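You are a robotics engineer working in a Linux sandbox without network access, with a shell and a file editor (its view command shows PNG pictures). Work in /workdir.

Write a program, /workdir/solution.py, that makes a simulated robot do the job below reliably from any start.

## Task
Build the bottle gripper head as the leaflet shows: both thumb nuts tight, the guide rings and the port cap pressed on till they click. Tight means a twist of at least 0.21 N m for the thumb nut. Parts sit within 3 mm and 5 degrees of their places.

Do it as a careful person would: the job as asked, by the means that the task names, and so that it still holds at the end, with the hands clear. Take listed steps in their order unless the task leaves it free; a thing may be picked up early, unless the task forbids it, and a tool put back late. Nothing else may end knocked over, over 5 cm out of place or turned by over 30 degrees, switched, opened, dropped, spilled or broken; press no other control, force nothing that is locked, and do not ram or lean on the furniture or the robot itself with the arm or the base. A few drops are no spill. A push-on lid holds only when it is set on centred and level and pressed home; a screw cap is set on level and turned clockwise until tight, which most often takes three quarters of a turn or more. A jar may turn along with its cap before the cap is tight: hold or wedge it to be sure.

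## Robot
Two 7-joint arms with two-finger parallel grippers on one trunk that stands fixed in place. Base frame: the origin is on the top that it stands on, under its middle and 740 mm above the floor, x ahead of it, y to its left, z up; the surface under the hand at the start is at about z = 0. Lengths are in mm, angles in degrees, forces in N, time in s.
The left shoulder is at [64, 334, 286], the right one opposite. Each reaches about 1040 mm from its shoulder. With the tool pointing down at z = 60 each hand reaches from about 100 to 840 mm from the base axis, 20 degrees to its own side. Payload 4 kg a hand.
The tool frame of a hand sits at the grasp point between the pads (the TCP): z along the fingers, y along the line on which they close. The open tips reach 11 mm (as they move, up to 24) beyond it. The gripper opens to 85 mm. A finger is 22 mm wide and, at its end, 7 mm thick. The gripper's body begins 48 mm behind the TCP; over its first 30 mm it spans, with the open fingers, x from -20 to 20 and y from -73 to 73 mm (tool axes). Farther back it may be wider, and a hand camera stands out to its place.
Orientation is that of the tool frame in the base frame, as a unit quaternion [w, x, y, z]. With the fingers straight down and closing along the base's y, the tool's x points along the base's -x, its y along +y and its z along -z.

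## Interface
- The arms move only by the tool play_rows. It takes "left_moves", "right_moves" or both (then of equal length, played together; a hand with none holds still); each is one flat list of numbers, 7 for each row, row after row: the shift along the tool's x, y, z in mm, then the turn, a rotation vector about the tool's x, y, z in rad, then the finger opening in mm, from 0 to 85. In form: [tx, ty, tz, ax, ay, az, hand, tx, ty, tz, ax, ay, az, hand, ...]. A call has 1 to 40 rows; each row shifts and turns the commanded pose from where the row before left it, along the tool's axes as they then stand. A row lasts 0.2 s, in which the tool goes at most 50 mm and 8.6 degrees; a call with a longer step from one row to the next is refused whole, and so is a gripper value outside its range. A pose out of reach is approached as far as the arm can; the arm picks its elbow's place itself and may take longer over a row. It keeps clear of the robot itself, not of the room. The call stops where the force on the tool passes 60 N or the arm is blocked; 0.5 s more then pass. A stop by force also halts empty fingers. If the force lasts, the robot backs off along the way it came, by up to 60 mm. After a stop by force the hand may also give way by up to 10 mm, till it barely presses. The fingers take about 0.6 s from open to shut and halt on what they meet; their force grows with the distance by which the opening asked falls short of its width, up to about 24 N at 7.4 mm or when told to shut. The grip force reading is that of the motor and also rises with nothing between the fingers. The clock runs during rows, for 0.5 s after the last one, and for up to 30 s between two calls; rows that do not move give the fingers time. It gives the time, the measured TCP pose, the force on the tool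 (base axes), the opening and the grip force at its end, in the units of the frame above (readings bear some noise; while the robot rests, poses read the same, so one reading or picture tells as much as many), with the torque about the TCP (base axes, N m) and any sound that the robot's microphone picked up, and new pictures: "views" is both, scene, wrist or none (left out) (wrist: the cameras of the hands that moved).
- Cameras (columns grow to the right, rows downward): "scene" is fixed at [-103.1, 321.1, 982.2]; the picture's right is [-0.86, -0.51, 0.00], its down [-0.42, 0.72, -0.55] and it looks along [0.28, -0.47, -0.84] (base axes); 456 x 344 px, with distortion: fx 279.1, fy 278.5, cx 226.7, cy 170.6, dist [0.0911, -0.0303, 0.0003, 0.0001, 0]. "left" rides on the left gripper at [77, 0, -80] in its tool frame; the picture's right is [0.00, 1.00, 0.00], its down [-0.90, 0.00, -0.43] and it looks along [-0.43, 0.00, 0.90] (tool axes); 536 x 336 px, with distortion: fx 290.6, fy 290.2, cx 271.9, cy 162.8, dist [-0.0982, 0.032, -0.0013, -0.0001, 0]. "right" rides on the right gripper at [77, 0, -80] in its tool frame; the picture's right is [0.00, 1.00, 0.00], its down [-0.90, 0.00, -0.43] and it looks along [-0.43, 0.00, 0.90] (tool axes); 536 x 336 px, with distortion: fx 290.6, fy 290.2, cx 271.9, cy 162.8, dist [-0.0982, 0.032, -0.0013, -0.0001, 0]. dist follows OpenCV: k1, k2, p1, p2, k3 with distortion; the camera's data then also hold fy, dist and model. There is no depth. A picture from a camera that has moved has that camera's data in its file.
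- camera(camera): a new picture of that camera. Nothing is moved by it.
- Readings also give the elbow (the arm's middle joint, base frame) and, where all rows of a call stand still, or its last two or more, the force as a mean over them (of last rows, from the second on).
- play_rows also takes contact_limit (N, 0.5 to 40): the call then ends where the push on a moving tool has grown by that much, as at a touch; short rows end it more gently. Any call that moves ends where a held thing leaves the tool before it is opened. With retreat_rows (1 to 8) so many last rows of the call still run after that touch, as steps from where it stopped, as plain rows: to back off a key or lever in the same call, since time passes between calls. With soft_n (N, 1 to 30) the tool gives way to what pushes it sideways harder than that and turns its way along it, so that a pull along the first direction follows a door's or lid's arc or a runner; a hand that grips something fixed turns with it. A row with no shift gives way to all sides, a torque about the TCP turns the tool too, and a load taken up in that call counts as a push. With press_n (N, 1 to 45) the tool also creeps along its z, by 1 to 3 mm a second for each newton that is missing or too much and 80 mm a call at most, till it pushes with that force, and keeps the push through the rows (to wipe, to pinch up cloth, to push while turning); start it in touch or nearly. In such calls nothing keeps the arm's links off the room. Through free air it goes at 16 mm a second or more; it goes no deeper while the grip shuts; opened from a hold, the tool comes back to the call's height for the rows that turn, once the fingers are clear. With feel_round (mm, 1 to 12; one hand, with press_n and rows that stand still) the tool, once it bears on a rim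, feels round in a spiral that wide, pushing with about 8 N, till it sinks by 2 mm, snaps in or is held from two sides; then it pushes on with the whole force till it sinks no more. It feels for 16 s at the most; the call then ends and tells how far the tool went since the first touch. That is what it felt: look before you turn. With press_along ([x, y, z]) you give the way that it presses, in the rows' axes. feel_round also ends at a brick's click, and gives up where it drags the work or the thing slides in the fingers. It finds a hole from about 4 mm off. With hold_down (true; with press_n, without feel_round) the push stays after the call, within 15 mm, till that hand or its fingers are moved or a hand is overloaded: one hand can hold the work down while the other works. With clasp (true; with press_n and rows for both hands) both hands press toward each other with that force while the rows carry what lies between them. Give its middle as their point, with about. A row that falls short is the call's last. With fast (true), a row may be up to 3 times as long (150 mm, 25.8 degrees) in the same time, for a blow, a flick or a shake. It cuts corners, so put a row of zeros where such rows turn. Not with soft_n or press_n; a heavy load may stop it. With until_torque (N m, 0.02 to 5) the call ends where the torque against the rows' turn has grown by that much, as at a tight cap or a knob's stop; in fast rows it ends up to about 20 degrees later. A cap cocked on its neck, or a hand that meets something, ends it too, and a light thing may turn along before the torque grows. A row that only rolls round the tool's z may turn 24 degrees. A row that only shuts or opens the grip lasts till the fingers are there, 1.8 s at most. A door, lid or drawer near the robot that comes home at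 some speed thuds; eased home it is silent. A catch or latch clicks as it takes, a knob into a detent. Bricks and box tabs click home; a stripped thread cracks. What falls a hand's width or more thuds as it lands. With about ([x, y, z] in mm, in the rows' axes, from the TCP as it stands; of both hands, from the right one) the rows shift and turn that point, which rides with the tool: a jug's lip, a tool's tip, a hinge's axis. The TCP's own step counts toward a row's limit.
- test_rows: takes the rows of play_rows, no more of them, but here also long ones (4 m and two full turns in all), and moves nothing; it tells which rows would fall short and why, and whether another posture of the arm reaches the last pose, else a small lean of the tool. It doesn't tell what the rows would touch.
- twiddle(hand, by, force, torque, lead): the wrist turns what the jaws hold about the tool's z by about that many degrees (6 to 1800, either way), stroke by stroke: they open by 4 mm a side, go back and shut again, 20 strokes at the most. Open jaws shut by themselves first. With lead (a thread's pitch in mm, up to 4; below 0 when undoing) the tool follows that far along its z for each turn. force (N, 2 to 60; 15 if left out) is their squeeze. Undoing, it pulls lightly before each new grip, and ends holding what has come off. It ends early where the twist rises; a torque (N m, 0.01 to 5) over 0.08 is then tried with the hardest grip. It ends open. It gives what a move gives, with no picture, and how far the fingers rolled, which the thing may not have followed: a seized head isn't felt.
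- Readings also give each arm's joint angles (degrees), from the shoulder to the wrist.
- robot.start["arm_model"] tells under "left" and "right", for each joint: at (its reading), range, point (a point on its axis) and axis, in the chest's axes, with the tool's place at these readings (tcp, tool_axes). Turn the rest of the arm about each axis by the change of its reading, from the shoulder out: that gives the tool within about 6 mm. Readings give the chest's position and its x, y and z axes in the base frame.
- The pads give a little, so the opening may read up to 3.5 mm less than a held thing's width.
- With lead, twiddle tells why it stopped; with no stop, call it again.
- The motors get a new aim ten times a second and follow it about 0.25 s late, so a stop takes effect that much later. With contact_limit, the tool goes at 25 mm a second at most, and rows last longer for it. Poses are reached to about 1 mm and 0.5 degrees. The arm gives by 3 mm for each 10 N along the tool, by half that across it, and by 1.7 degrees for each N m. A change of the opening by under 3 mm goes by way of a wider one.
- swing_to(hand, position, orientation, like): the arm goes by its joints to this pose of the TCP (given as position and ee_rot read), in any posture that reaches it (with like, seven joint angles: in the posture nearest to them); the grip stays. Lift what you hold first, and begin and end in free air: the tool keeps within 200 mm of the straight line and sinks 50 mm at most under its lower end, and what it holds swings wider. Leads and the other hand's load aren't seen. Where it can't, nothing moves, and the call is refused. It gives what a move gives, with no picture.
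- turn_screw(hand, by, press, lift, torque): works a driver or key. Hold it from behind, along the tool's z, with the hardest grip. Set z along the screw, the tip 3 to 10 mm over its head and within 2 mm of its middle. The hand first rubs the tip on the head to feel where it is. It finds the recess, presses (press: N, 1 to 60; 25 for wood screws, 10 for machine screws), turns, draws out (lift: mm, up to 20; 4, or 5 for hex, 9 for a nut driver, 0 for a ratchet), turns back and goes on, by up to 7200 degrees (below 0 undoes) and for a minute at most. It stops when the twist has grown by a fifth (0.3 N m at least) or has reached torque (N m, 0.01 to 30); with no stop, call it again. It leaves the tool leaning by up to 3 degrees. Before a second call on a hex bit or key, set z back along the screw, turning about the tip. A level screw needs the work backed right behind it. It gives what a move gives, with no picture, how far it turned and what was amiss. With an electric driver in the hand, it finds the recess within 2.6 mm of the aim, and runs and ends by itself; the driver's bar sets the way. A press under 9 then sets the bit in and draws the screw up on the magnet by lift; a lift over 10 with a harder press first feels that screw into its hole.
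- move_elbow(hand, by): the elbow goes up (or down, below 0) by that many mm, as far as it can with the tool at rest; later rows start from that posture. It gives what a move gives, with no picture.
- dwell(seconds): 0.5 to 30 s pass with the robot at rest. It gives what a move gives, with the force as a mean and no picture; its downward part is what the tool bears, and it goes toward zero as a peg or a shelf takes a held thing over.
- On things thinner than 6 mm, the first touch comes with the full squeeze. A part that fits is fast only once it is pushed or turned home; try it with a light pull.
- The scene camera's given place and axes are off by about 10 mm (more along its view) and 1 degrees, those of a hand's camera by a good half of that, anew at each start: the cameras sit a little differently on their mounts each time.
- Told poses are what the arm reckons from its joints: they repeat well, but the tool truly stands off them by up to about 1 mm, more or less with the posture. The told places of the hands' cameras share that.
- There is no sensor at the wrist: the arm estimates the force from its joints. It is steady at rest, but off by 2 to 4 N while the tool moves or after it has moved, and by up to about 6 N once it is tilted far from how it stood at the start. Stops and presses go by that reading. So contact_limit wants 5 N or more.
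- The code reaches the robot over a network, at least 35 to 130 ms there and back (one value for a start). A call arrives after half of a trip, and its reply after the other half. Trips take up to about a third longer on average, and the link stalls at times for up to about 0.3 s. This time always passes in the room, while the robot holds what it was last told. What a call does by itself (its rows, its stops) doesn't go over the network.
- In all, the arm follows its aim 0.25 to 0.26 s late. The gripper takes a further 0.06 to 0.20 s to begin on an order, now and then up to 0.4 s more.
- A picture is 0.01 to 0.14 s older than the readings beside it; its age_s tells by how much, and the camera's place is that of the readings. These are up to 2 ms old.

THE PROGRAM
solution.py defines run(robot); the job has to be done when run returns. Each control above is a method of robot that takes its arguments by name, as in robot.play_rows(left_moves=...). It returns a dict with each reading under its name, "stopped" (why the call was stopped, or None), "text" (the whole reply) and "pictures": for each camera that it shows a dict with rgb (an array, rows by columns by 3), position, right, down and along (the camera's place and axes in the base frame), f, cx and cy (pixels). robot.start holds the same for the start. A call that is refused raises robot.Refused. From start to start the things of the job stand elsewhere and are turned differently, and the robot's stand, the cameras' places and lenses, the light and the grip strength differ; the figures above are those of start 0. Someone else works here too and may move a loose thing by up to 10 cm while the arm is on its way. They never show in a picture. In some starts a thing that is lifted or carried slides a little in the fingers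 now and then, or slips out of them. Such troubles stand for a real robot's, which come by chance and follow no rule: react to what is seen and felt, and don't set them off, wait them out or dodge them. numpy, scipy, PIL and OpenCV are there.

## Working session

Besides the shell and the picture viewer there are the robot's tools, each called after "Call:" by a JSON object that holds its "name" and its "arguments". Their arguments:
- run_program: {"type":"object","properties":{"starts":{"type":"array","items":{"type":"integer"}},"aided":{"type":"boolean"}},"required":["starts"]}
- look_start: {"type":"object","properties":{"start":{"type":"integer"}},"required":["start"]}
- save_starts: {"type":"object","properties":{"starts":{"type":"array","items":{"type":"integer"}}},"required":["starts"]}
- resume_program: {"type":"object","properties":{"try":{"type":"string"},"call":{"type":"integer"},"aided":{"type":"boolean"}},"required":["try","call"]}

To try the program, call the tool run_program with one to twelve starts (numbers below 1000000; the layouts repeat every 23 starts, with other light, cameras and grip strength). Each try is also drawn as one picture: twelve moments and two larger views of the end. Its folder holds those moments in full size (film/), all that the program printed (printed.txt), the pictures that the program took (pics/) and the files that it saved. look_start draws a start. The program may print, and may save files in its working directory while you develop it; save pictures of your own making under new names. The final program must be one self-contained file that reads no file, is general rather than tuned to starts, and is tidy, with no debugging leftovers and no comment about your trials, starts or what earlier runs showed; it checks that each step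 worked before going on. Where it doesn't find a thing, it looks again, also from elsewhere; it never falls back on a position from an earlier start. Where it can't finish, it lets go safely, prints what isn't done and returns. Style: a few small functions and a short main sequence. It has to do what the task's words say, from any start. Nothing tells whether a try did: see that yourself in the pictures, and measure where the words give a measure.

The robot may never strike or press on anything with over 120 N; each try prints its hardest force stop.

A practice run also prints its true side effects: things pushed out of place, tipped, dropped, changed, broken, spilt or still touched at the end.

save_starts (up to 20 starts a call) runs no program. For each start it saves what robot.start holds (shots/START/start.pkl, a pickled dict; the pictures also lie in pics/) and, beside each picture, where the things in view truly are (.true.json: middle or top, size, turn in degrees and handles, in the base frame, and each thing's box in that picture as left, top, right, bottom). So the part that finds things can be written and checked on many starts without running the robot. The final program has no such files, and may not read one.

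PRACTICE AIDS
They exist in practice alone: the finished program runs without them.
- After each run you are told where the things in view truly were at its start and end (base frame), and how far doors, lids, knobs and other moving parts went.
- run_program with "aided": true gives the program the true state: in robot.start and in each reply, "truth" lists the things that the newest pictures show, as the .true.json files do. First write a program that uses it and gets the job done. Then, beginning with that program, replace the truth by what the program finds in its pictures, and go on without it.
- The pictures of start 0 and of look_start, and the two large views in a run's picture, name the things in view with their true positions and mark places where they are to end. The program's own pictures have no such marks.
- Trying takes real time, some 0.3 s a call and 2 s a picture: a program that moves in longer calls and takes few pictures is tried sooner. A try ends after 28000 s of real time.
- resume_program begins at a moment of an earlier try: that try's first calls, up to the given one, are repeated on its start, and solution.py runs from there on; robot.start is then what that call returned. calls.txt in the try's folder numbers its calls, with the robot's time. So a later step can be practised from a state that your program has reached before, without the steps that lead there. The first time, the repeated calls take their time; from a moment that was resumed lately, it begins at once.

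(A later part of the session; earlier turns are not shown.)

```bash
cd /workdir; wc -l dev/p*.py; cat dev/p0_head.py dev/p1_shapes.py dev/p2_vision.py
```

```text
   52 dev/p0_head.py
  179 dev/p1_shapes.py
  152 dev/p2_vision.py
   59 dev/p3_find.py
  137 dev/p4_detect.py
  139 dev/p5_arm.py
   95 dev/p6_scene.py
  531 dev/p7_job.py
   47 dev/plib.py
   16 dev/probe1.py
   30 dev/probe2.py
   18 dev/probe3.py
 1455 total
"""Builds the bottle gripper head: buffer rings, bells, clamp plate, thumb nuts, liners, guide rings, port cap.

The hand cameras survey the table. Each part is then looked at from close by, gripped, and put on the manifold,
which is measured again before every fitting. Lengths are in mm and angles in degrees.
"""
import contextlib
import copy
import itertools

import cv2
import numpy as np
from scipy.optimize import least_squares
from scipy.spatial.transform import Rotation

UP = np.array([0.0, 0.0, 1.0])
RANDOM = np.random.default_rng(0)


class Trouble(Exception):
    """A step did not go as it should, and may be tried again. `lost` is a part that went missing, as last known."""

    def __init__(self, text, lost=None):
        super().__init__(text)
        self.lost = lost


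class DeadEnd(Exception):
    """The job cannot go on."""


def unit(v):
    return v / (np.linalg.norm(v, axis=-1, keepdims=True) + 1e-9)


def turn(axes, *angles):
    """Rotation matrices for (arrays of) angles about the named axes."""
    angles = np.stack(np.broadcast_arrays(*angles), -1)
    matrices = Rotation.from_euler(axes, angles.reshape(-1, len(axes)), degrees=True).as_matrix()
    return matrices.reshape(*angles.shape[:-1], 3, 3)


def angle_between(R, Q):
    return np.degrees(Rotation.from_matrix(np.swapaxes(R, -1, -2) @ Q).magnitude())


def wrap(angle):
    return (angle + 180.0) % 360.0 - 180.0


def circle(radius, z=0.0, count=24):
    a = np.linspace(0, 2 * np.pi, count, endpoint=False)
    return np.c_[radius * np.cos(a), radius * np.sin(a), np.full(count, z)]


# ---------------------------------------------------------------- shapes

class Shape:
    """Solids of revolution about z (profile, x, y), boxes (low, high) and edge lines, in a thing's own frame."""

    def __init__(self, lathes=(), boxes=(), lines=()):
        self.lathes = [(np.array(profile, float), x, y) for profile, x, y in lathes]
        self.boxes = [np.array(box, float) for box in boxes]
        self.drums = [(x, y, r0, z0, r1, z1) for profile, x, y in self.lathes
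                      for (r0, z0), (r1, z1) in zip(profile, profile[1:]) if z1 > z0]
        self.hulls = [np.array(list(itertools.product(*box.T))) for box in self.boxes]
        self.lines = [np.array(line, float) for line in lines]
        self.lines += [corners[[i, i + bit]] for corners in self.hulls
                       for i in range(8) for bit in (1, 2, 4) if not i & bit]
        self.hulls += [np.vstack([circle(r0, z0), circle(r1, z1)]) + [x, y, 0] for x, y, r0, z0, r1, z1 in self.drums]

    def plus(self, other, at):
        """This shape with another one set into it."""
        lathes = [(profile + [0, at[2]], x + at[0], y + at[1]) for profile, x, y in other.lathes]
        return Shape(self.lathes + lathes, self.boxes + [box + at for box in other.boxes])

    def amid(self, other, at):
        """This shape as it shows when it is set into another one."""
        shape, whole = copy.copy(self), other.plus(self, at)
        shape.contains = lambda points: whole.contains(points + at)
        return shape

    def contains(self, points):
        """Where two solids overlap, one is a hole in the other."""
        inside = np.zeros(points.shape[:-1], bool)
        for low, high in self.boxes:
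            inside ^= np.all((points > low + 0.1) & (points < high - 0.1), -1)
        for profile, x, y in self.lathes:
            r, z = np.hypot(points[..., 0] - x, points[..., 1] - y), points[..., 2]
            near = r < profile[:, 0].max()
            r, z = r[near], z[near]
            for (r0, z0), (r1, z1) in zip(profile, np.roll(profile, 1, 0)):
                if z0 != z1:
                    inside[near] ^= ((z0 > z) != (z1 > z)) & (r < r0 + (z - z0) * (r1 - r0) / (z1 - z0) - 0.15)
        return inside

    def distance(self, points):
        """Distance to the shape with its hollows filled; a lower bound from 80 mm on."""
        corners, points = np.vstack(self.hulls), np.moveaxis(points, -1, 0).copy()
        distance = np.max([np.maximum(c.min() - v, v - c.max()) for c, v in zip(corners.T, points)], 0)
        near = x, y, z = points[:, distance < 80]
        gaps = [np.maximum(low[:, None] - near, near - high[:, None]) for low, high in self.boxes]
        gaps += [np.array([np.hypot(x - x0, y - y0) - max(r0, r1), np.maximum(z0 - z, z - z1)])
                 for x0, y0, r0, z0, r1, z1 in self.drums]
        distance[distance < 80] = np.min([np.linalg.norm(np.maximum(g, 0), axis=0) + np.minimum(g.max(0), 0) for g in gaps], 0)
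        return distance

    def visible(self, points, eye):
        steps = np.r_[1:10:1.0, 10:60:2.5, 60:150:6.0][:, None, None]
        return ~self.contains(points + steps * unit(eye - points)).any(0)

    def edges(self, eye):
        """Points on the edges and outlines that show from `eye`, and the edges' directions there."""
        points, along, lines = [], [], list(self.lines)
        for profile, x, y in self.lathes:
            for r, z in profile[profile[:, 0] > 0]:
                rim = circle(r, z, int(10 + 1.2 * r))
                points.append(rim + [x, y, 0])
                along.append(np.cross(UP, rim) / r)
        for x, y, r0, z0, r1, z1 in self.drums:
            away = np.hypot(eye[0] - x, eye[1] - y)
            if abs(r0 - r1) < 1.5 and r0 < away:
                for a in np.arctan2(eye[1] - y, eye[0] - x) + np.array([1, -1]) * np.arccos(r0 / away):
                    lines.append(np.array([[x + r * np.cos(a), y + r * np.sin(a), z] for r, z in ((r0, z0), (r1, z1))]))
        for a, b in lines:
            count = int(np.clip(np.linalg.norm(b - a) / 4, 2, 30))
            points.append(np.linspace(a, b, 2 * count + 1)[1::2])
            along.append(np.tile(unit(b - a), (count, 1)))
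        points, along = np.vstack(points), np.vstack(along)
        free = self.visible(points, eye)
        return points[free], along[free]


class Thing:
    """A shape at a pose. `kind` is set for the parts."""

    def __init__(self, shape, p, R=np.eye(3), kind=None):
        self.shape, self.p, self.R, self.kind = shape, np.array(p, float), R, kind

    def world(self, points):
        return np.asarray(points, float) @ self.R.T + self.p

    def local(self, points):
        return (points - self.p) @ self.R

    def distance(self, points):
        return self.shape.distance(self.local(points))

    def way_up(self):
        """1 if upright, 0 if on its side, -1 if upside down."""
        return round(self.R[2, 2])

    def flipped(self):
        return self.at(self.world([0, 0, self.kind.height]), self.R @ turn('x', 180))

    def middle(self):
        return self.world([0, 0, self.kind.height / 2])

    def hulls(self):
        return [self.world(hull) for hull in self.shape.hulls]

    def at(self, p, R):
        return Thing(self.shape, p, R, self.kind)

    def within(self, frame):
        return self.at(frame.local(self.p), frame.R.T @ self.R)

    def out_of(self, frame):
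        return self.at(frame.world(self.p), frame.R @ self.R)


class Kind:
    """A sort of part. It is gripped across `width` with the finger tips `grip` above its foot. On the manifold it
    goes to `places`, meets its counterpart at the height `entry` and sits at `seat`; the fingers bring it to within
    `short` of that."""

    def __init__(self, name, colour, shape, width, grip, places, entry, seat, short=0.0, clicks=False):
        self.name, self.colour, self.shape, self.width, self.grip = name, colour, shape, width, grip
        self.seats = [np.array([x, y, seat]) for x, y in places]
        self.entry, self.short, self.clicks = entry, short, clicks
        self.radius, _, self.height = np.vstack(shape.hulls).max(0)
        if shape.boxes:
            self.spins, self.skin = np.array([0, 180]), np.mgrid[-165:166:22, -29:30:29, 0:7:6].reshape(3, -1).T
            self.top = np.array([(x, y, 6) for x in (-125, -50, -33, 33, 50, 125) for y in (-20, 0, 20)])
        else:
            self.spins = np.arange(0, 360, 10)
            self.skin = np.vstack([circle(self.radius, 0, 10)] + [circle(width / 2, self.height / n, 10) for n in (1, 2)])
            self.top = np.vstack([circle(share * width, self.height) for share in (0.3, 0.375, 0.45)])

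    def at(self, p, R=np.eye(3)):
        return Thing(self.shape, p, R, self)

    def lying(self, p, yaw):
        """A round part on its side over the spot p. A bell leans from its flange down to its rim."""
        foot = p + self.radius * UP - turn('z', yaw)[:, 0] * self.height / 2
        return self.at(foot, turn('ZY', yaw, 94 if self is BELL else 90))


def post(radius, low, high, x=0.0, y=0.0):
    return [(0, low), (radius, low), (radius, high), (0, high)], x, y


def lathe(*profile):
    return Shape([(profile, 0, 0)])


NIPPLES, STUDS, PORT = [(0, 0), (-82.5, 0), (82.5, 0)], [(-147, 0), (147, 0)], (0, -62)
RING = Kind('buffer ring', 'red', lathe((6.5, 0), (19.6, 0), (19.6, 8), (6.5, 8)), 39, 1.5, NIPPLES, 66.5, 45)
BELL = Kind('gripper bell', 'black',
            lathe((6.5, 0), (27.5, 0), (27.5, 6), (22.2, 6), (22.2, 70), (19.5, 70), (19.5, 18), (6.5, 18)),
            44, 42, NIPPLES, 66.5, 53)
PLATE = Kind('clamp plate', 'blue',
             Shape([post(23, 0.1, 5.9, *at) for at in NIPPLES] + [post(4.5, 0.1, 5.9, *at) for at in STUDS],
                   [[(-165, -29, 0), (165, 29, 6)]]), 58, -6, [(0, 0)], 123, 59.5, short=18)
NUT = Kind('thumb nut', 'amber', lathe((4, 0), (9.5, 0), (9.5, 13), (14, 13), (14, 28), (4, 28)),
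           28, 14, STUDS, 77.3, 73.5)
LINER = Kind('rubber liner', 'amber', lathe((15, 0), (18.2, 0), (18.2, 51), (15, 51)),
             37, 37, NIPPLES, 123, 71.5, short=18)
GUIDE = Kind('guide ring', 'white', lathe((22.3, 0), (27.2, 0), (27.2, 20), (23.3, 20), (15.7, 12), (15.7, 9), (22.3, 9)),
             54, 7, NIPPLES, 123, 115, clicks=True)
CAP = Kind('port cap', 'green', lathe((0, 0), (11, 0), (11, 24), (0, 24)), 22, 10, [PORT], 46, 34, clicks=True)
ROUND_KINDS = RING, BELL, NUT, LINER, GUIDE, CAP

MANIFOLD = Shape(
    [post(6, 45, 66.5, *at) for at in NIPPLES] + [post(6, 34, 46, *PORT)]
    + [([(0, 45), (9, 45), (9, 59.5), (3.8, 59.5), (3.8, 77.3), (0, 77.3)], *at) for at in STUDS],
    [[(-166.8, -30, 21), (166.8, 30, 45)], [(-15.3, -77, 20), (15.3, -30, 34)]]
    + [[(x - 11.7, y, 0), (x + 11.7, y + 22, 4)] for x in (-125, 125) for y in (-54, 32)])
LEAFLET_FACE = Shape(lines=[[(-210, 0, 1), (210, 0, 1)]] + [[(x, 0, 1), (x, 150, 260)] for x in (-210, 210)])
LEAFLET = Shape(boxes=[[(-212, 0.577 * z - 2, z), (212, 195, z + 18)] for z in range(0, 270, 18)])
CAMERA_MAST = Shape([post(50, 0, 60), post(30, 60, 80), post(20, 102, 118, -80)]
                    + [post(25, z, z + 45, 17 - z / 4) for z in range(100, 800, 45)], [[(-120, -30, 80), (70, 30, 102)]])


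# ---------------------------------------------------------------- seeing

COLOURS = {  # on logarithms of red/green, blue/green and green, each relative to the table
    'red': lambda r, b, g: (r > 0.45) & (b > -0.3),
    'green': lambda r, b, g: (r < -0.3) & (b < 0.05) & (g > -1.2),
    'blue': lambda r, b, g: (r < -0.15) & (b > 0.33) & (g > -1.4),
    'amber': lambda r, b, g: (r > 0) & (b < -0.42),
    'white': lambda r, b, g: (np.abs(r + 0.06) < 0.13) & (b < 0.25) & (g + 3 * b > 0.3) & (g > -0.2),
    'black': lambda r, b, g: (g - 3 * np.clip(b, 0, 0.12) < -0.85) & (r < 0.3) & (np.abs(b) < 0.35) | (g + r < -1.4),
    'table': lambda r, b, g: (np.abs(r) < 0.07) & (np.abs(b + 0.03) < 0.085) & (g > -0.9),
}


class Camera:
    """What is learnt about one hand camera: its mount's error and the table's colour in it."""

    def __init__(self):
        self.shift, self.twist, self.tint = np.zeros(3), np.eye(3), np.full(3, 150.0)


class View:
    """One picture of a hand camera, with the hand's pose and opening."""

    def __init__(self, picture, camera, hand, width):
        self.camera, self.rgb, self.hand, self.width = camera, picture['rgb'], hand, width
        self.smooth = cv2.GaussianBlur(self.rgb.astype(np.float32), (0, 0), 0.7)
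        self.K = np.array([[picture['f'], 0, picture['cx']], [0, picture['fy'], picture['cy']], [0, 0, 1]])
        self.dist = np.array(picture['dist'], float)
        axes = np.array([picture['right'], picture['down'], picture['along']]).T
        self.told = np.array(picture['position'], float), Rotation.from_matrix(axes).as_matrix()
        self.masks = {}

    @property
    def eye(self):
        return self.told[0] + self.told[1] @ self.camera.shift

    @property
    def axes(self):
        return self.told[1] @ self.camera.twist

    def project(self, points):
        q = (points - self.eye) @ self.axes
        x, y = (np.clip(q[..., i] / np.maximum(q[..., 2], 1e-3), -1.5, 1.5) for i in (0, 1))
        k1, k2, p1, p2, _ = self.dist
        r = x * x + y * y
        gain = 1 + k1 * r + k2 * r * r
        bent = np.stack([x * gain + 2 * p1 * x * y + p2 * (r + 2 * x * x),
                         y * gain + 2 * p2 * x * y + p1 * (r + 2 * y * y)], -1)
        return bent * self.K.diagonal()[:2] + self.K[:2, 2]

    def rays(self, pixels):
        flat = cv2.undistortPoints(np.array(pixels, float).reshape(-1, 1, 2), self.K, self.dist)[:, 0]
        return unit(np.c_[flat, np.ones(len(flat))] @ self.axes.T)

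    def silhouette(self, hulls):
        """The pixels that these convex sets of points cover."""
        covered = np.zeros(self.rgb.shape[:2], np.uint8)
        for hull in hulls:
            ahead = hull[(hull - self.eye) @ self.axes[:, 2] > 1]
            if len(ahead) > 2:
                cv2.fillConvexPoly(covered, cv2.convexHull(np.round(self.project(ahead)).astype(np.int32)), 1)
        return covered

    def without(self, things):
        """This view, blind where these things show."""
        view, covered = copy.copy(self), self.silhouette([hull for thing in things for hull in thing.hulls()])
        view.masks = {'open': self.mask('open') & (grown(covered, 2) == 0)}
        return view

    def mask(self, name):
        """The pixels of a colour, or ('open') those that the fingers and the border leave free."""
        if name not in self.masks and name == 'open':
            covered = self.silhouette([self.hand.world(hull) for hull in finger_hulls(self.width)])
            self.masks[name] = np.pad(grown(covered, 1)[3:-3, 3:-3] == 0, 3)
        elif name not in self.masks:
            r, g, b = np.log(self.smooth / self.camera.tint + 0.05).transpose(2, 0, 1)
            self.masks[name] = COLOURS[name](r - g, b - g, g) & self.mask('open')
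        return self.masks[name]

    def read(self, name, points):
        """A mask's values where these points show."""
        mask, pixels = self.mask(name), self.project(points)
        u, v = (np.clip(pixels[..., i] + 0.5, 0, mask.shape[1 - i] - 1).astype(int) for i in (0, 1))
        return mask[v, u]


def grown(mask, pixels):
    return cv2.dilate(mask, np.ones((2 * pixels + 1, 2 * pixels + 1)))


def tip_reach(width):
    """How far the finger tips stand beyond the TCP at this opening."""
    return np.sqrt(57.15 ** 2 - (37.6 - (85 - width) / 2) ** 2) - 32.04


def finger_hulls(width):
    """Corner points (tool frame) of the convex pieces of the fingers that the hand's camera sees."""
    h, t = width / 2, tip_reach(width)
    pieces = [(11, [(h, t), (h + 7, t), (h + 14, t - 6), (h + 14, t - 38), (h, t - 38)]),
              (19, [(h + 2, t - 36), (h + 17, t - 34), (h + 35, t - 46), (h + 35, t - 60), (h - 6, t - 60)])]
    return [np.array([(x, side * y, z) for x in (-half, half) for y, z in outline])
            for half, outline in pieces for side in (-1, 1)]


def edge_strips(thing, view, reach, masked):
    """Across each visible edge point: the edge contrast every half pixel, and its motion per twist."""
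    points, along = thing.shape.edges(thing.local(view.eye))
    points, along = thing.world(points), along @ thing.R.T
    keep = (points[:, 2] > 0.05) & (view.read('open', points) | (not masked))
    points, along, pixels = points[keep], along[keep], view.project(points[keep])
    if len(points) < 4:
        return np.zeros((0, 4 * reach + 1)), np.zeros((0, 6))
    across = unit(view.project(points + 0.1 * along) - pixels)[:, ::-1] * [1, -1]
    slope = np.stack([np.sum((view.project(points + 0.1 * e) - pixels) * across, 1) / 0.1 for e in np.eye(3)], 1)
    grid = (pixels[:, None] + across[:, None] * np.arange(-reach - 0.5, reach + 0.6, 0.5)[:, None]).astype(np.float32)
    strip = cv2.remap(view.smooth, grid[..., 0], grid[..., 1], cv2.INTER_CUBIC, borderMode=cv2.BORDER_REPLICATE)
    contrast = np.linalg.norm(strip[:, 2:] - strip[:, :-2], axis=2) / np.sqrt(strip.mean((1, 2))[:, None] + 10)
    return contrast, np.c_[slope, np.radians(np.cross(points - thing.p, slope))]


def fit(thing, views, spread, masked=True):
    """Fits a thing's edges to the pictures. `spread` is the doubt in its three shifts (mm) and three turns
    (degrees), in its own axes. Returns the fitted thing and the share of its edges that were found."""
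    spread, total, share = np.array(spread, float), np.zeros(6), 0.0
    for search, window in ((1, 1.5), (0.4, 1.5), (0, 1.5), (0, 1.0), (0, 0.8)):
        reach = 16 if search else 4
        contrast, motion = map(np.vstack, zip(*[edge_strips(thing, view, reach, masked) for view in views]))
        if len(contrast) < 8:
            return thing, 0.0
        motion = motion @ np.kron(np.eye(2), thing.R) * spread
        left, mid, right = contrast[:, :-2], contrast[:, 1:-1], contrast[:, 2:]
        peaks = np.where((mid >= left) & (mid > right), np.clip((mid - 0.35) / 1.2, 0, 1), 0)
        offsets = np.arange(-reach + 0.5, reach, 0.5)
        step = np.zeros(6)
        if search:
            tries = np.vstack([step, search * RANDOM.uniform(-1.5, 1.5, (80 * np.count_nonzero(spread) ** 2, 6))])
            wide = cv2.GaussianBlur(cv2.dilate(peaks, np.ones((1, 3))), (9, 1), 1 + search)
            index = np.clip(2 * (tries @ motion.T + reach) - 0.5, 0, len(offsets) - 1).astype(int)
            step = tries[wide[np.arange(len(wide)), index].sum(1).argmax()]
        best = (peaks * np.exp(-0.5 * ((offsets - (motion @ step)[:, None]) / window) ** 2)).argmax(1)
        a, b, c, strength = (m[np.arange(len(best)), best] for m in (left, mid, right, peaks))
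        found = offsets[best] + 0.25 * (a - c) / np.minimum(a - 2 * b + c, -1e-6) * (strength > 0)
        for _ in range(5):
            weight = strength / (1 + ((found - motion @ step) / (0.5 * window)) ** 2) ** 2
            step = np.linalg.solve(motion.T * weight @ motion + np.eye(6), motion.T * weight @ found - total)
        total += step
        share = np.mean(np.minimum(2 * strength, 1) * (np.abs(found - motion @ step) < 0.9))
        step *= spread
        thing = thing.at(thing.world(step[:3]), thing.R @ Rotation.from_rotvec(step[3:], degrees=True).as_matrix())
    return thing, share
```

```bash
cd /workdir; cat dev/p3_find.py dev/p4_detect.py
```

```text
def match_features(views):
    """Pairs of views with the pixels that show the same details."""
    sift, pairs = cv2.SIFT_create(contrastThreshold=0.008, enable_precise_upscale=True), []
    found = [sift.detectAndCompute(cv2.cvtColor(v.rgb, cv2.COLOR_RGB2GRAY), v.mask('open').astype(np.uint8))
             for v in views]
    for i, j in itertools.combinations(range(len(views)), 2):
        if min(len(found[i][0]), len(found[j][0])) > 5:
            good = [a for a, b in cv2.BFMatcher().knnMatch(found[i][1], found[j][1], 2) if a.distance < 0.75 * b.distance]
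            if len(good) > 4:
                pairs.append((views[i], views[j], [found[i][0][m.queryIdx].pt for m in good],
                              [found[j][0][m.trainIdx].pt for m in good]))
    return pairs


def triangulate(pairs):
    """Where the matched rays meet, and by how many pixels they miss each other."""
    points, misses = [np.zeros((0, 3))], [np.zeros(0)]
    for one, two, pixels_one, pixels_two in pairs:
        a, b, base = one.rays(pixels_one), two.rays(pixels_two), two.eye - one.eye
        na, nb, normal = np.cross(b, base), np.cross(a, base), np.cross(a, b)
        misses.append(one.K[0, 0] * np.sum(a * na, 1) / np.sqrt(np.sum(na ** 2 + nb ** 2, 1)))
        points.append(one.eye - a * (np.sum(na * normal, 1) / (np.sum(normal ** 2, 1) + 1e-9))[:, None])
    return np.vstack(points), np.concatenate(misses)


def calibrate(views):
    """Corrects a camera's mount: its place from the finger pads, its turn from the details that views share."""
    camera, mean = views[0].camera, copy.copy(views[0])
    mean.smooth = np.mean([view.smooth for view in views], 0)
    h, t = mean.width / 2, tip_reach(mean.width)
    lines = np.array([[(x, h + y, t - 36), (x, h + y, t - 7)] for x, y in ((11, 6.55), (11, 1.43), (-11, 0.05))]
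                     + 3 * [[(x, h + 1.5, t - z), (x, h + 6, t - z)] for x, z in ((11, 37.45), (9.6, 1.65))])
    pads = Thing(Shape(lines=np.vstack([lines, lines * [1, -1, 1]])), mean.hand.p, mean.hand.R)
    pivot, pairs = (pads.world([5, 0, -10]) - mean.told[0]) @ mean.told[1], match_features(views)

    def misses(degrees):
        seen = camera.twist.T @ (pivot - camera.shift)
        camera.twist = Rotation.from_rotvec(degrees, degrees=True).as_matrix()
        camera.shift = pivot - camera.twist @ seen
        return np.r_[triangulate(pairs)[1], 0.3 * degrees]

    degrees, around = np.zeros(3), np.array(list(itertools.product((-8, 0, 8), repeat=2)))
    lengthwise = np.arange(-24, 25, 2)[:, None] * UP
    for starts, scale in ((np.c_[around, np.zeros(9)], 3), (lengthwise, 1), (lengthwise[10:15], 0.5)):
        fits = [fit(pads.at(pads.world(start), pads.R), [mean], [3, 3, 1, 0, 0, 0], False) for start in starts]
        camera.shift = camera.shift - (max(fits, key=lambda f: f[1])[0].p - pads.p) @ mean.told[1]
        degrees = least_squares(misses, degrees, loss='arctan', f_scale=2 * scale).x
        misses(degrees)
    ground = np.mgrid[100:450:10, -350:350:10, 0:1].reshape(3, -1).T
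    colours = []
    for view in views:
        u, v = view.project(ground[view.read('open', ground)]).astype(int).T
        colours.append(view.smooth[v, u])
        view.masks = {}
    camera.tint = np.median(np.vstack(colours), 0)
    points, off = triangulate(pairs)
    return points[np.abs(off) < 1]


# ---------------------------------------------------------------- finding things

CELL = 4.0


def footprints(views, colour, heights, grid):
    """For each ground cell: the share of the views that show this colour at all these heights above it."""
    points = grid + np.multiply.outer(heights, UP)[:, None, None]
    seen = sum(view.read('open', points).all(0) for view in views)
    hits = sum(view.read(colour, points).all(0) for view in views)
    return (hits / (seen + 0.3)).astype(np.float32)


def propose(views, pattern, yaws, count, middle=(400, 0), half=(620, 920)):
    """The best places for a pattern of (colour, heights, points, weights), as (position, rotation)."""
    x, y = (np.arange(m - h, m + h, CELL) for m, h in zip(middle, half))
    grid = np.stack(np.meshgrid(x, y, [0.0], indexing='ij'), -1)[:, :, 0]
    layers = [(footprints(views, colour, heights, grid), points, weights) for colour, heights, points, weights in pattern]
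    scores = np.zeros((len(yaws), len(x), len(y)), np.float32)
    for score, yaw in zip(scores, yaws):
        for layer, points, weights in layers:
            cells = np.round(np.array(points)[:, :2] @ turn('z', yaw)[:2, :2].T / CELL).astype(int)
            kernel = np.zeros(2 * np.abs(cells).max(0) + 1, np.float32)
            np.add.at(kernel, tuple((cells + np.abs(cells).max(0)).T), weights)
            score += cv2.filter2D(layer, -1, kernel, borderType=cv2.BORDER_CONSTANT)
    best = scores.max(0)
    peaks = np.argwhere((best >= grown(best, 4)) & (best > 0.12))
    peaks = sorted(map(tuple, peaks), key=lambda cell: -best[cell])[:count]
    return [(grid[i, j], turn('z', yaws[scores[:, i, j].argmax()])) for i, j in peaks]


def best_fit(fits):
    return max(fits, key=lambda result: result[1], default=(None, 0.0))


def find_manifold(views):
    feet = [(x + dx, y) for x in (-125, 125) for dx in (-8, 8) for y in (-48, -40, 40, 48)]
    pattern = [('amber', [50, 62], NIPPLES, 0.25), ('amber', [42], [PORT], 0.25),
               ('blue', [4], feet, 0.04), ('blue', [45], [(x, 0) for x in range(-160, 161, 20)], -0.06)]
    return best_fit([fit(Thing(MANIFOLD, p, R @ turn('z', half_turn)), views, [3, 3, 0, 0, 0, 1.5])
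                     for p, R in propose(views, pattern, np.arange(0, 360, 3), 4) for half_turn in (0, 180)])


def find_plate(views, z):
    solid = [(x, y) for x in (-160, -130, -115, -50, -33, 33, 50, 115, 130, 160) for y in (-20, 0, 20)]
    empty = NIPPLES + [(-178, 0), (178, 0)] + [(x, y) for x in (-125, -41, 41, 125) for y in (-42, 42)]
    pattern = [('blue', [z + 3], solid + empty, [1 / len(solid)] * len(solid) + [-0.6 / len(empty)] * len(empty))]
    rough = [fit(PLATE.at(p + z * UP, R @ turn('x', roll)), views, [3, 3, 3, 4, 2, 1.5])[0]
             for p, R in propose(views, pattern, np.arange(0, 180, 3), 2) for roll in (-15, 0, 15)]
    return best_fit([fit_plate(plate, views, [1.5, 1.5, 1.5, 3, 1, 0.5]) for plate in rough])


def fit_plate(plate, views, spread):
    """Fits the plate; where a corner comes out near the table, it lies on it."""
    plate, share = fit(plate, views, spread)
    lowest = plate.hulls()[0][:, 2].min()
    return plate.at(plate.p - lowest * (lowest < 5) * UP, plate.R), share


def fit_round(part, views, shift):
    """Fits a round part that stands or lies on something level."""
    return fit(part, views, [shift, shift, 0, 0, 0, 0] if part.way_up() else [0, shift, shift, 2.5 * shift, 0, 0])


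def likeness(part, view):
    """How well a view shows a round part: by its colour, within and around, and by its edges. Below zero if the
    view shows the table there."""
    if not view.read('open', part.middle()):
        return 0.0
    hulls = part.hulls()
    covered = lit = view.silhouette(hulls)
    if part.kind is GUIDE:  # it is white only where it faces up
        corners = np.vstack(hulls)
        lit = view.silhouette([corners[corners[:, 2] > 0.7 * corners[:, 2].max()]])
    inside = (grown(1 - lit, 1) == 0) & view.mask('open')
    band = (grown(covered, 5) > grown(covered, 1)) & view.mask('open')
    if inside.sum() < 20 or not band.any():
        return 0.0
    colour, table = view.mask(part.kind.colour), view.mask('table')
    if (table & ~colour)[inside].mean() > 0.8:
        return -0.5
    fill = min(colour[inside].mean() / 0.65, 1) - 0.7 * colour[band].mean() - max(0.3 - table[band].mean(), 0)
    return fill * fit_round(part, [view], 1)[1] if fill > 0.3 else 0.0


def find_parts(views, kind, count, fallen=False, **region):
    """Round parts of a kind that stand upright on the table, or else have fallen over, as (part, likeness)."""
    r, heights = kind.width / 2, np.array([0.9 if kind is GUIDE else 0.25, 0.9]) * kind.height
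    radii, found = (0.7 * r, 0.85 * r, r + 7), []
    if fallen:
        core = min(r, kind.height / 2)
        heights, radii = [(1.5 if kind is GUIDE else 1) * r], (0.5 * core, 0.9 * core, np.hypot(r, kind.height / 2) + 4)
    points = np.vstack([circle(radius, heights[-1]) for radius in radii])
    pattern = [(kind.colour, heights, points, np.repeat([1, 1, -1.8], 24) / 48)]
    for p, _ in propose(views, pattern, [0], count, **region):
        showing = [view for view in views if view.read(kind.colour, p + points[:48]).mean() > 0.3]
        guesses = [kind.at(p)]
        if fallen:
            guesses = [kind.lying(p + shift * kind.height * turn('z', yaw)[:, 0], yaw) for yaw in range(0, 360, 24)
                       for shift in (-0.3, 0, 0.3)] + [kind.at(p).flipped()] * (kind is NUT)
        for guess in guesses if showing else ():
            part, _ = fit_round(guess, showing, max(kind.radius / 3, 4))
            marks = np.sort([0] + [likeness(part, view) for view in views])
            found.append((part, marks[-1] + 0.3 * marks[-2] + marks[marks < 0].sum()))
    return found


def presence(view, head, kind, seat):
    """How well a view shows a part over its seat, at any height: the sum of the shares of its edges and of its colour."""
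    marks, tilt = [0.0], 2 * (kind is PLATE)
    for z in np.arange(seat[2], kind.entry + 1, 12):
        at = np.array([*seat[:2], z])
        part, share = fit(Thing(kind.shape.amid(head.shape, at), head.world(at), head.R), [view], [0.7, 0.7, 4, 2 * tilt, tilt, 0])
        free = part.shape.visible(kind.top, part.local(view.eye)) & view.read('open', part.world(kind.top))
        if free.mean() > 0.4:
            marks.append(share + view.read(kind.colour, part.world(kind.top[free])).mean())
    return max(marks)


def find_leaflet(views, points):
    """The leaflet's stand, from points on its printed face, which leans back by 30 degrees."""
    points = points[(points[:, 2] > 25) & (points[:, 2] < 275) & (np.hypot(*points[:, :2].T) < 1000)]
    most, face = 12, None
    for R in turn('z', np.arange(360)) if len(points) > most else ():
        along, back, z = (points @ R).T
        back = back - z * np.tan(np.radians(30))
        near = np.abs(back - back[:, None]) < 6
        on = near[near.sum(1).argmax()]
        if on.sum() > most:
            most, face = on.sum(), Thing(LEAFLET_FACE, R @ [np.median(along[on]), np.median(back[on]), 0], R)
    if face is None:
        return None
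    face, _ = best_fit([fit(face.at(face.world([x, 0, 0]), face.R), views, [6, 3, 0, 0, 0, 1.5])
                        for x in range(-160, 161, 16)])
    return Thing(LEAFLET, face.p, face.R)
```

```bash
cd /workdir; cat dev/p5_arm.py dev/p6_scene.py
```

```text
# ---------------------------------------------------------------- the arms

UPPER_ARM, FOREARM, WRIST = 421.0, 314.0, 310.0
JOINT_LOW = np.array([-172, -122, -172, 14, -172, -114, -170])
JOINT_HIGH = np.array([172, 122, 172, 143.5, 172, 114, 170])


def facing(heading, pitch=0.0, roll=0.0):
    """Tool axes with the fingers down. The camera looks toward `heading`; the fingers lean that way by `pitch`."""
    return turn('ZYX', heading, -pitch, roll) * [-1, 1, -1]


def hand_spheres(width):
    """The hand at this opening, as spheres (x, y, z, radius) in the tool frame."""
    h, t = width / 2, tip_reach(width)
    half = [(x, h + 3.5, t - 3.5, 3.5) for x in (-7.5, 0, 7.5)]
    half += [(x, h + 7, t - z, 7.5) for x in (-5, 5) for z in (12, 23, 34)]
    half += [(x, y, z, 10.5) for x in (-9.5, 9.5)
             for y, z in ((h + 6, t - 47), (h + 23, t - 52), (58, -58 - width / 3), (10, -59))]
    half += [(0, 30, -80, 24), (58, 22, -152, 33)]
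    middle = [(-40, 0, -103, 27), (50, 0, -100, 22), (80, 0, -100, 26), (0, 0, -112, 42)]
    middle += [(0, 0, -z, 48) for z in (150, 200, 255, 310)]
    return np.array(half + [(x, -y, z, r) for x, y, z, r in half] + middle)


class Arm:
    """One arm. A `stance` is a tool pose around the shoulder: the wrist's azimuth and distance, the TCP's height,
    and the tool's heading (from that azimuth), pitch and roll. Moves between stances keep the joints in range."""

    def __init__(self, robot, side):
        self.robot, self.side, self.sign = robot, side, 1 if side == 'left' else -1
        self.shoulder = np.array([60.0, 330.0 * self.sign, 286.0])
        self.trunk = Thing(Shape([post(48, 0, 170), post(62, 170, 340), post(48, 0, 170, 0, -660 * self.sign),
                                  post(75, 170, 800, 0, -660 * self.sign)]), self.shoulder * [1, 1, 0])
        self.camera, self.hand, self.opening, self.held, self.clicked = Camera(), None, 85.0, None, False
        self.read(robot.start)

    def read(self, reply):
        w, x, y, z = reply[self.side + '_ee_rot']
        before, self.hand = self.hand, Thing(None, reply[self.side + '_position'], Rotation.from_quat([x, y, z, w]).as_matrix())
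        self.width = reply[self.side + '_grip_width']
        self.clicked |= 'snap' in reply.get('text', '')
        if not self.held:
            self.first_width = self.width
        elif self.width < self.first_width - 8:
            lost, self.held, back = self.held.out_of(self.hand), None, before.p - self.hand.p
            lost.p += unit(back) * min(np.linalg.norm(back), 200)  # the call ends a little after the slip
            raise Trouble(f'a {lost.kind.name} slipped out of the fingers', lost)

    def call(self, control, **arguments):
        try:
            self.read(control(**arguments))
        except self.robot.Refused as refusal:
            raise Trouble(f'a move was refused ({refusal})') from refusal

    def posture(self, p, R):
        """For tool poses: the joint angles with the elbow up, and points along the arm."""
        wrist = p - WRIST * R[:, :, 2]
        x, y, z = (wrist - self.shoulder).T
        cosine = (x * x + y * y + z * z - UPPER_ARM ** 2 - FOREARM ** 2) / (2 * UPPER_ARM * FOREARM)
        bend = np.arccos(np.clip(cosine, -1, 1))
        lean = np.arctan2(np.hypot(x, y), z) - np.arctan2(FOREARM * np.sin(bend), UPPER_ARM + FOREARM * np.cos(bend))
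        azimuth, lean, bend = np.degrees([np.arctan2(y, x), lean, bend])
        a, b, c = Rotation.from_matrix(turn('YZ', -lean - bend, -azimuth) @ R).as_euler('ZYZ', degrees=True).T
        flip = np.abs(a) > 90
        joints = np.c_[-azimuth, lean, 0 * lean, bend, wrap(a + 180 * flip), np.where(flip, -b, b), wrap(c + 180 * ~flip)]
        elbow = self.shoulder + UPPER_ARM * turn('ZY', azimuth, lean)[:, :, 2]
        links = [elbow + share * (end - elbow) for end in (wrist, self.shoulder) for share in (0.1, 0.4, 0.7)]
        return joints * [self.sign, 1, 1, 1, self.sign, 1, self.sign], np.stack(links, 1)

    def stance(self, p, R):
        x, y, _ = p - WRIST * R[:, 2] - self.shoulder
        heading, nose, roll = Rotation.from_matrix(R * [-1, 1, -1]).as_euler('ZYX', degrees=True)
        azimuth = np.degrees(np.arctan2(y, x))
        return np.array([azimuth, np.hypot(x, y), p[2], (heading - azimuth) % 360, -nose, roll])

    def pose(self, stances):
        azimuth, reach, z, heading, pitch, roll = np.transpose(stances)
        R = facing(azimuth + heading, pitch, roll)
        p = self.shoulder + turn('z', azimuth)[..., 0] * reach[..., None] + WRIST * R[..., 2]
        p[..., 2] = z
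        return p, R

    def mirrored(self, azimuth, reach, z, heading, pitch):
        """This arm's version of a stance of the left arm."""
        return np.array([azimuth * self.sign, reach, z, heading * self.sign % 360, pitch, 0.0])

    def course(self, stances):
        """The stances, one a row, that lead from the present pose through the given ones."""
        rows = [self.stance(self.hand.p, self.hand.R)]
        for stance in stances:
            p, R = self.pose(np.linspace(rows[-1], stance, 11))
            steps = max(np.linalg.norm(np.diff(p, axis=0), axis=1).max() / 44, angle_between(R[:-1], R[1:]).max() / 7.8)
            rows.extend(np.linspace(rows[-1], stance, int(np.ceil(10 * steps - 1e-3)) + 1)[1:])
        return np.array(rows)

    def play(self, places=(), axes=(), rest=0, start=None, **options):
        """Moves the tool through these poses, one a row, and then rests for some rows."""
        rows, (p, R) = [], start or (self.hand.p, self.hand.R)
        for q, Q in zip(places, axes):
            rows.append([*(q - p) @ R, *Rotation.from_matrix(R.T @ Q).as_rotvec(), self.opening])
            p, R = q, Q
        rows += rest * [[0, 0, 0, 0, 0, 0, self.opening]]
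        self.call(self.robot.play_rows, **{self.side + '_moves': np.ravel(rows).tolist()}, **options)

    def line(self, p, R=None, step=40.0, **options):
        """Moves the tool straight to a pose. Returns how far from it the tool ended."""
        start, turning = self.hand, Rotation.from_matrix(self.hand.R.T @ (self.hand.R if R is None else R))
        count = np.clip(np.ceil(max(np.linalg.norm(p - start.p) / step, np.degrees(turning.magnitude()) / 8)), 1, 40)
        shares = np.arange(1, count + 1)[:, None] / count
        self.play(start.p + shares * (p - start.p), start.R @ Rotation.from_rotvec(shares * turning.as_rotvec()).as_matrix(),
                  **options)
        return np.linalg.norm(p - self.hand.p)

    def follow(self, stances):
        """Moves through these stances. An arm that falls short has wound itself up, and is straightened out."""
        rows = self.course(stances)[1:]
        for first in range(0, len(rows), 40):
            p, R = self.pose(rows[first:first + 40])
            self.play(p, R)
            if np.linalg.norm(p[-1] - self.hand.p) > 3 and self.line(p[-1], R[-1]) > 5 or angle_between(R[-1], self.hand.R) > 3:
                self.line(self.hand.p + max(340 - self.hand.p[2], 0) * UP)
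                self.swing(self.stance(self.hand.p, self.hand.R))
                raise Trouble(f'the {self.side} arm fell short of its way')

    def swing(self, stance):
        p, R = self.pose(stance)
        x, y, z, w = Rotation.from_matrix(R).as_quat().tolist()
        like = self.posture(p[None], R[None])[0][0].tolist()
        self.call(self.robot.swing_to, hand=self.side, position=p.tolist(), orientation=[w, x, y, z], like=like)

    def set_fingers(self, opening):
        self.held, self.opening = None, float(opening)
        self.play(rest=3)

    def picture(self):
        return View(self.robot.camera(camera=self.side)['pictures'][self.side], self.camera, self.hand, self.width)


# ---------------------------------------------------------------- what is where, and what is safe

GRAZE = 3.0  # a part that lies against something may seem to reach this far into it


class Scene:
    """The manifold with what is fitted on it, the loose parts, the fixed things, the places where battens may lie,
    and how high unknown things may stand on each patch of the table."""

    PATCHES = np.moveaxis(np.mgrid[-400:1100:10, -1100:1100:10, 0:1][..., 0], 0, -1).astype(float)

    def __init__(self):
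        self.head, self.loose, self.fixed, self.uneven = None, [], [Thing(CAMERA_MAST, [0, 0, 0])], []
        self.clutter = np.full(self.PATCHES.shape[:2], 80.0)

    def carve(self, view):
        """Whatever lies in front of bare table is free."""
        for z in (0, 20, 40, 60):
            free = view.read('table', self.PATCHES + z * UP)
            self.clutter[free] = np.minimum(self.clutter[free], z)

    def clutter_at(self, points):
        cells = np.round((points[..., :2] - self.PATCHES[0, 0, :2]) / 10).astype(int)
        return self.clutter[tuple(np.clip(cells[..., i], 0, self.clutter.shape[i] - 1) for i in (0, 1))]

    def stock(self, kind):
        return [part for part in self.loose if part.kind is kind]

    def alike(self, part):
        """The loose parts of the same kind in the same place."""
        return [other for other in self.stock(part.kind) if np.linalg.norm(other.middle() - part.middle()) < part.kind.radius]

    def forget(self, part):
        self.loose = [other for other in self.loose if other not in self.alike(part)]

    def note(self, views, count, fallen=None, **region):
        """Brings the loose round parts up to date with these views. Those of the kind `fallen` may have tipped over."""
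        views = [view.without(self.fixed + [self.head]) for view in views]
        sorts = [(kind, False) for kind in ROUND_KINDS] + [(fallen, True)] * (fallen in ROUND_KINDS)
        hits = [hit for kind, lying in sorts for hit in find_parts(views, kind, count, lying, **region) if hit[1] > 0.55]
        hits += [(part, 0.7) for part in self.loose if part.kind is not PLATE and min(likeness(part, view) for view in views) >= 0]
        self.loose = self.stock(PLATE)
        for part, _ in sorted(hits, key=lambda hit: -hit[1]):
            core, apart = part.middle() * [[1, 1, 1], [1, 1, 0.1]], {PLATE: 0, part.kind: 0.8}
            if all(thing.distance(core).min() > apart.get(thing.kind, 0.4) * part.kind.radius for thing in self.loose + [self.head]):
                self.loose.append(part)
                self.clutter[part.distance(self.PATCHES + part.middle()[2] * UP) < 8] = 0

    def note_plate(self, views, heights=(12,)):
        plate, share = best_fit([find_plate(views, z) for z in heights])
        if share > 0.4:
            self.loose = [part for part in self.loose if part.kind is not PLATE] + [plate]

    def risk(self, arm, p, R, opening, load=None, without=None, scale=4.0):
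        """For tool poses: a measure of how near the arm and its load come to anything, and the joints to their
        ends. Infinite on contact."""
        hand = hand_spheres(opening)
        spheres = np.vstack([hand, np.insert(load.world(load.kind.skin), 3, -GRAZE, 1)]) if load else hand
        centres, radii = p[:, None] + spheres[:, :3] @ np.swapaxes(R, 1, 2), spheres[:, 3]
        joints, links = arm.posture(p, R)
        near = [part for part in self.loose if part is not without
                and np.linalg.norm(p - part.p, axis=1).min() < part.kind.radius + 260]
        gaps = np.c_[np.min([thing.distance(centres) for thing in [self.head, arm.trunk, *self.fixed, *near]], 0) - radii,
                     np.min([thing.distance(links) for thing in self.fixed], 0) - 50]
        lowest, slack = centres[..., 2] - radii, np.minimum(joints - JOINT_LOW, JOINT_HIGH - joints)
        risk = (np.exp(-np.maximum(gaps, 0) / scale).sum(1) + 2 * np.exp(-np.maximum(slack, 0) / 4).sum(1)
                + np.maximum(self.clutter_at(centres) - lowest, 0)[:, :len(hand)].sum(1) / 100
                + (joints[:, 4] / 70) ** 2 + (joints[:, 6] / 150) ** 6)
        return np.where((gaps.min(1) > 0.3) & (lowest.min(1) > 0.3) & (slack.min(1) > 0), risk, np.inf)

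    def route(self, arm, p, R):
        """Stances that take the tool safely to a pose: up, around the shoulder, and down."""
        ends, least, best = np.array([arm.stance(arm.hand.p, arm.hand.R), arm.stance(p, R)]), np.inf, None
        for detour in (0, 1, 1, 2, 2):
            routes = []
            for lift, z, reach, upright in itertools.product((0, 185), (190, 250, 320, 400), (0, 240, 320, 430, 560), (0, 1)):
                raised, vias = ends.copy(), ends * [1, 1, 1, 1, 1 - upright, 1]
                raised[:, 2] = np.maximum(ends[:, 2], lift)
                vias[:, 1], vias[:, 2] = reach or ends[:, 1], np.maximum(ends[:, 2], z)
                routes.append([raised[0], *vias + detour * RANDOM.normal(0, [10, 20, 0, 25, 8, 0], (2, 6)), raised[1], ends[1]])
            for stances in sorted(routes, key=lambda route: np.abs(np.diff([ends[0], *route], axis=0) / [6, 44, 44, 8, 8, 8]).max(1).sum()):
                rows = arm.course(stances)
                if len(rows) > least:
                    break
                places, axes = arm.pose(np.linspace(rows, np.vstack([rows[1:], ends[1]]), 4)[1:].reshape(-1, 6))
                risks = self.risk(arm, places, axes, arm.width, arm.held, scale=7)
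                rising = (np.hypot(*(places - arm.hand.p)[:, :2].T) < 10) & (places[:, 2] >= arm.hand.p[2])
                cost = len(rows) + np.where(rising, np.minimum(risks, 100), risks).sum()
                if cost < least:
                    least, best = cost, stances
            if best:
                return best
        raise Trouble(f'the {arm.side} arm has no free way')
```

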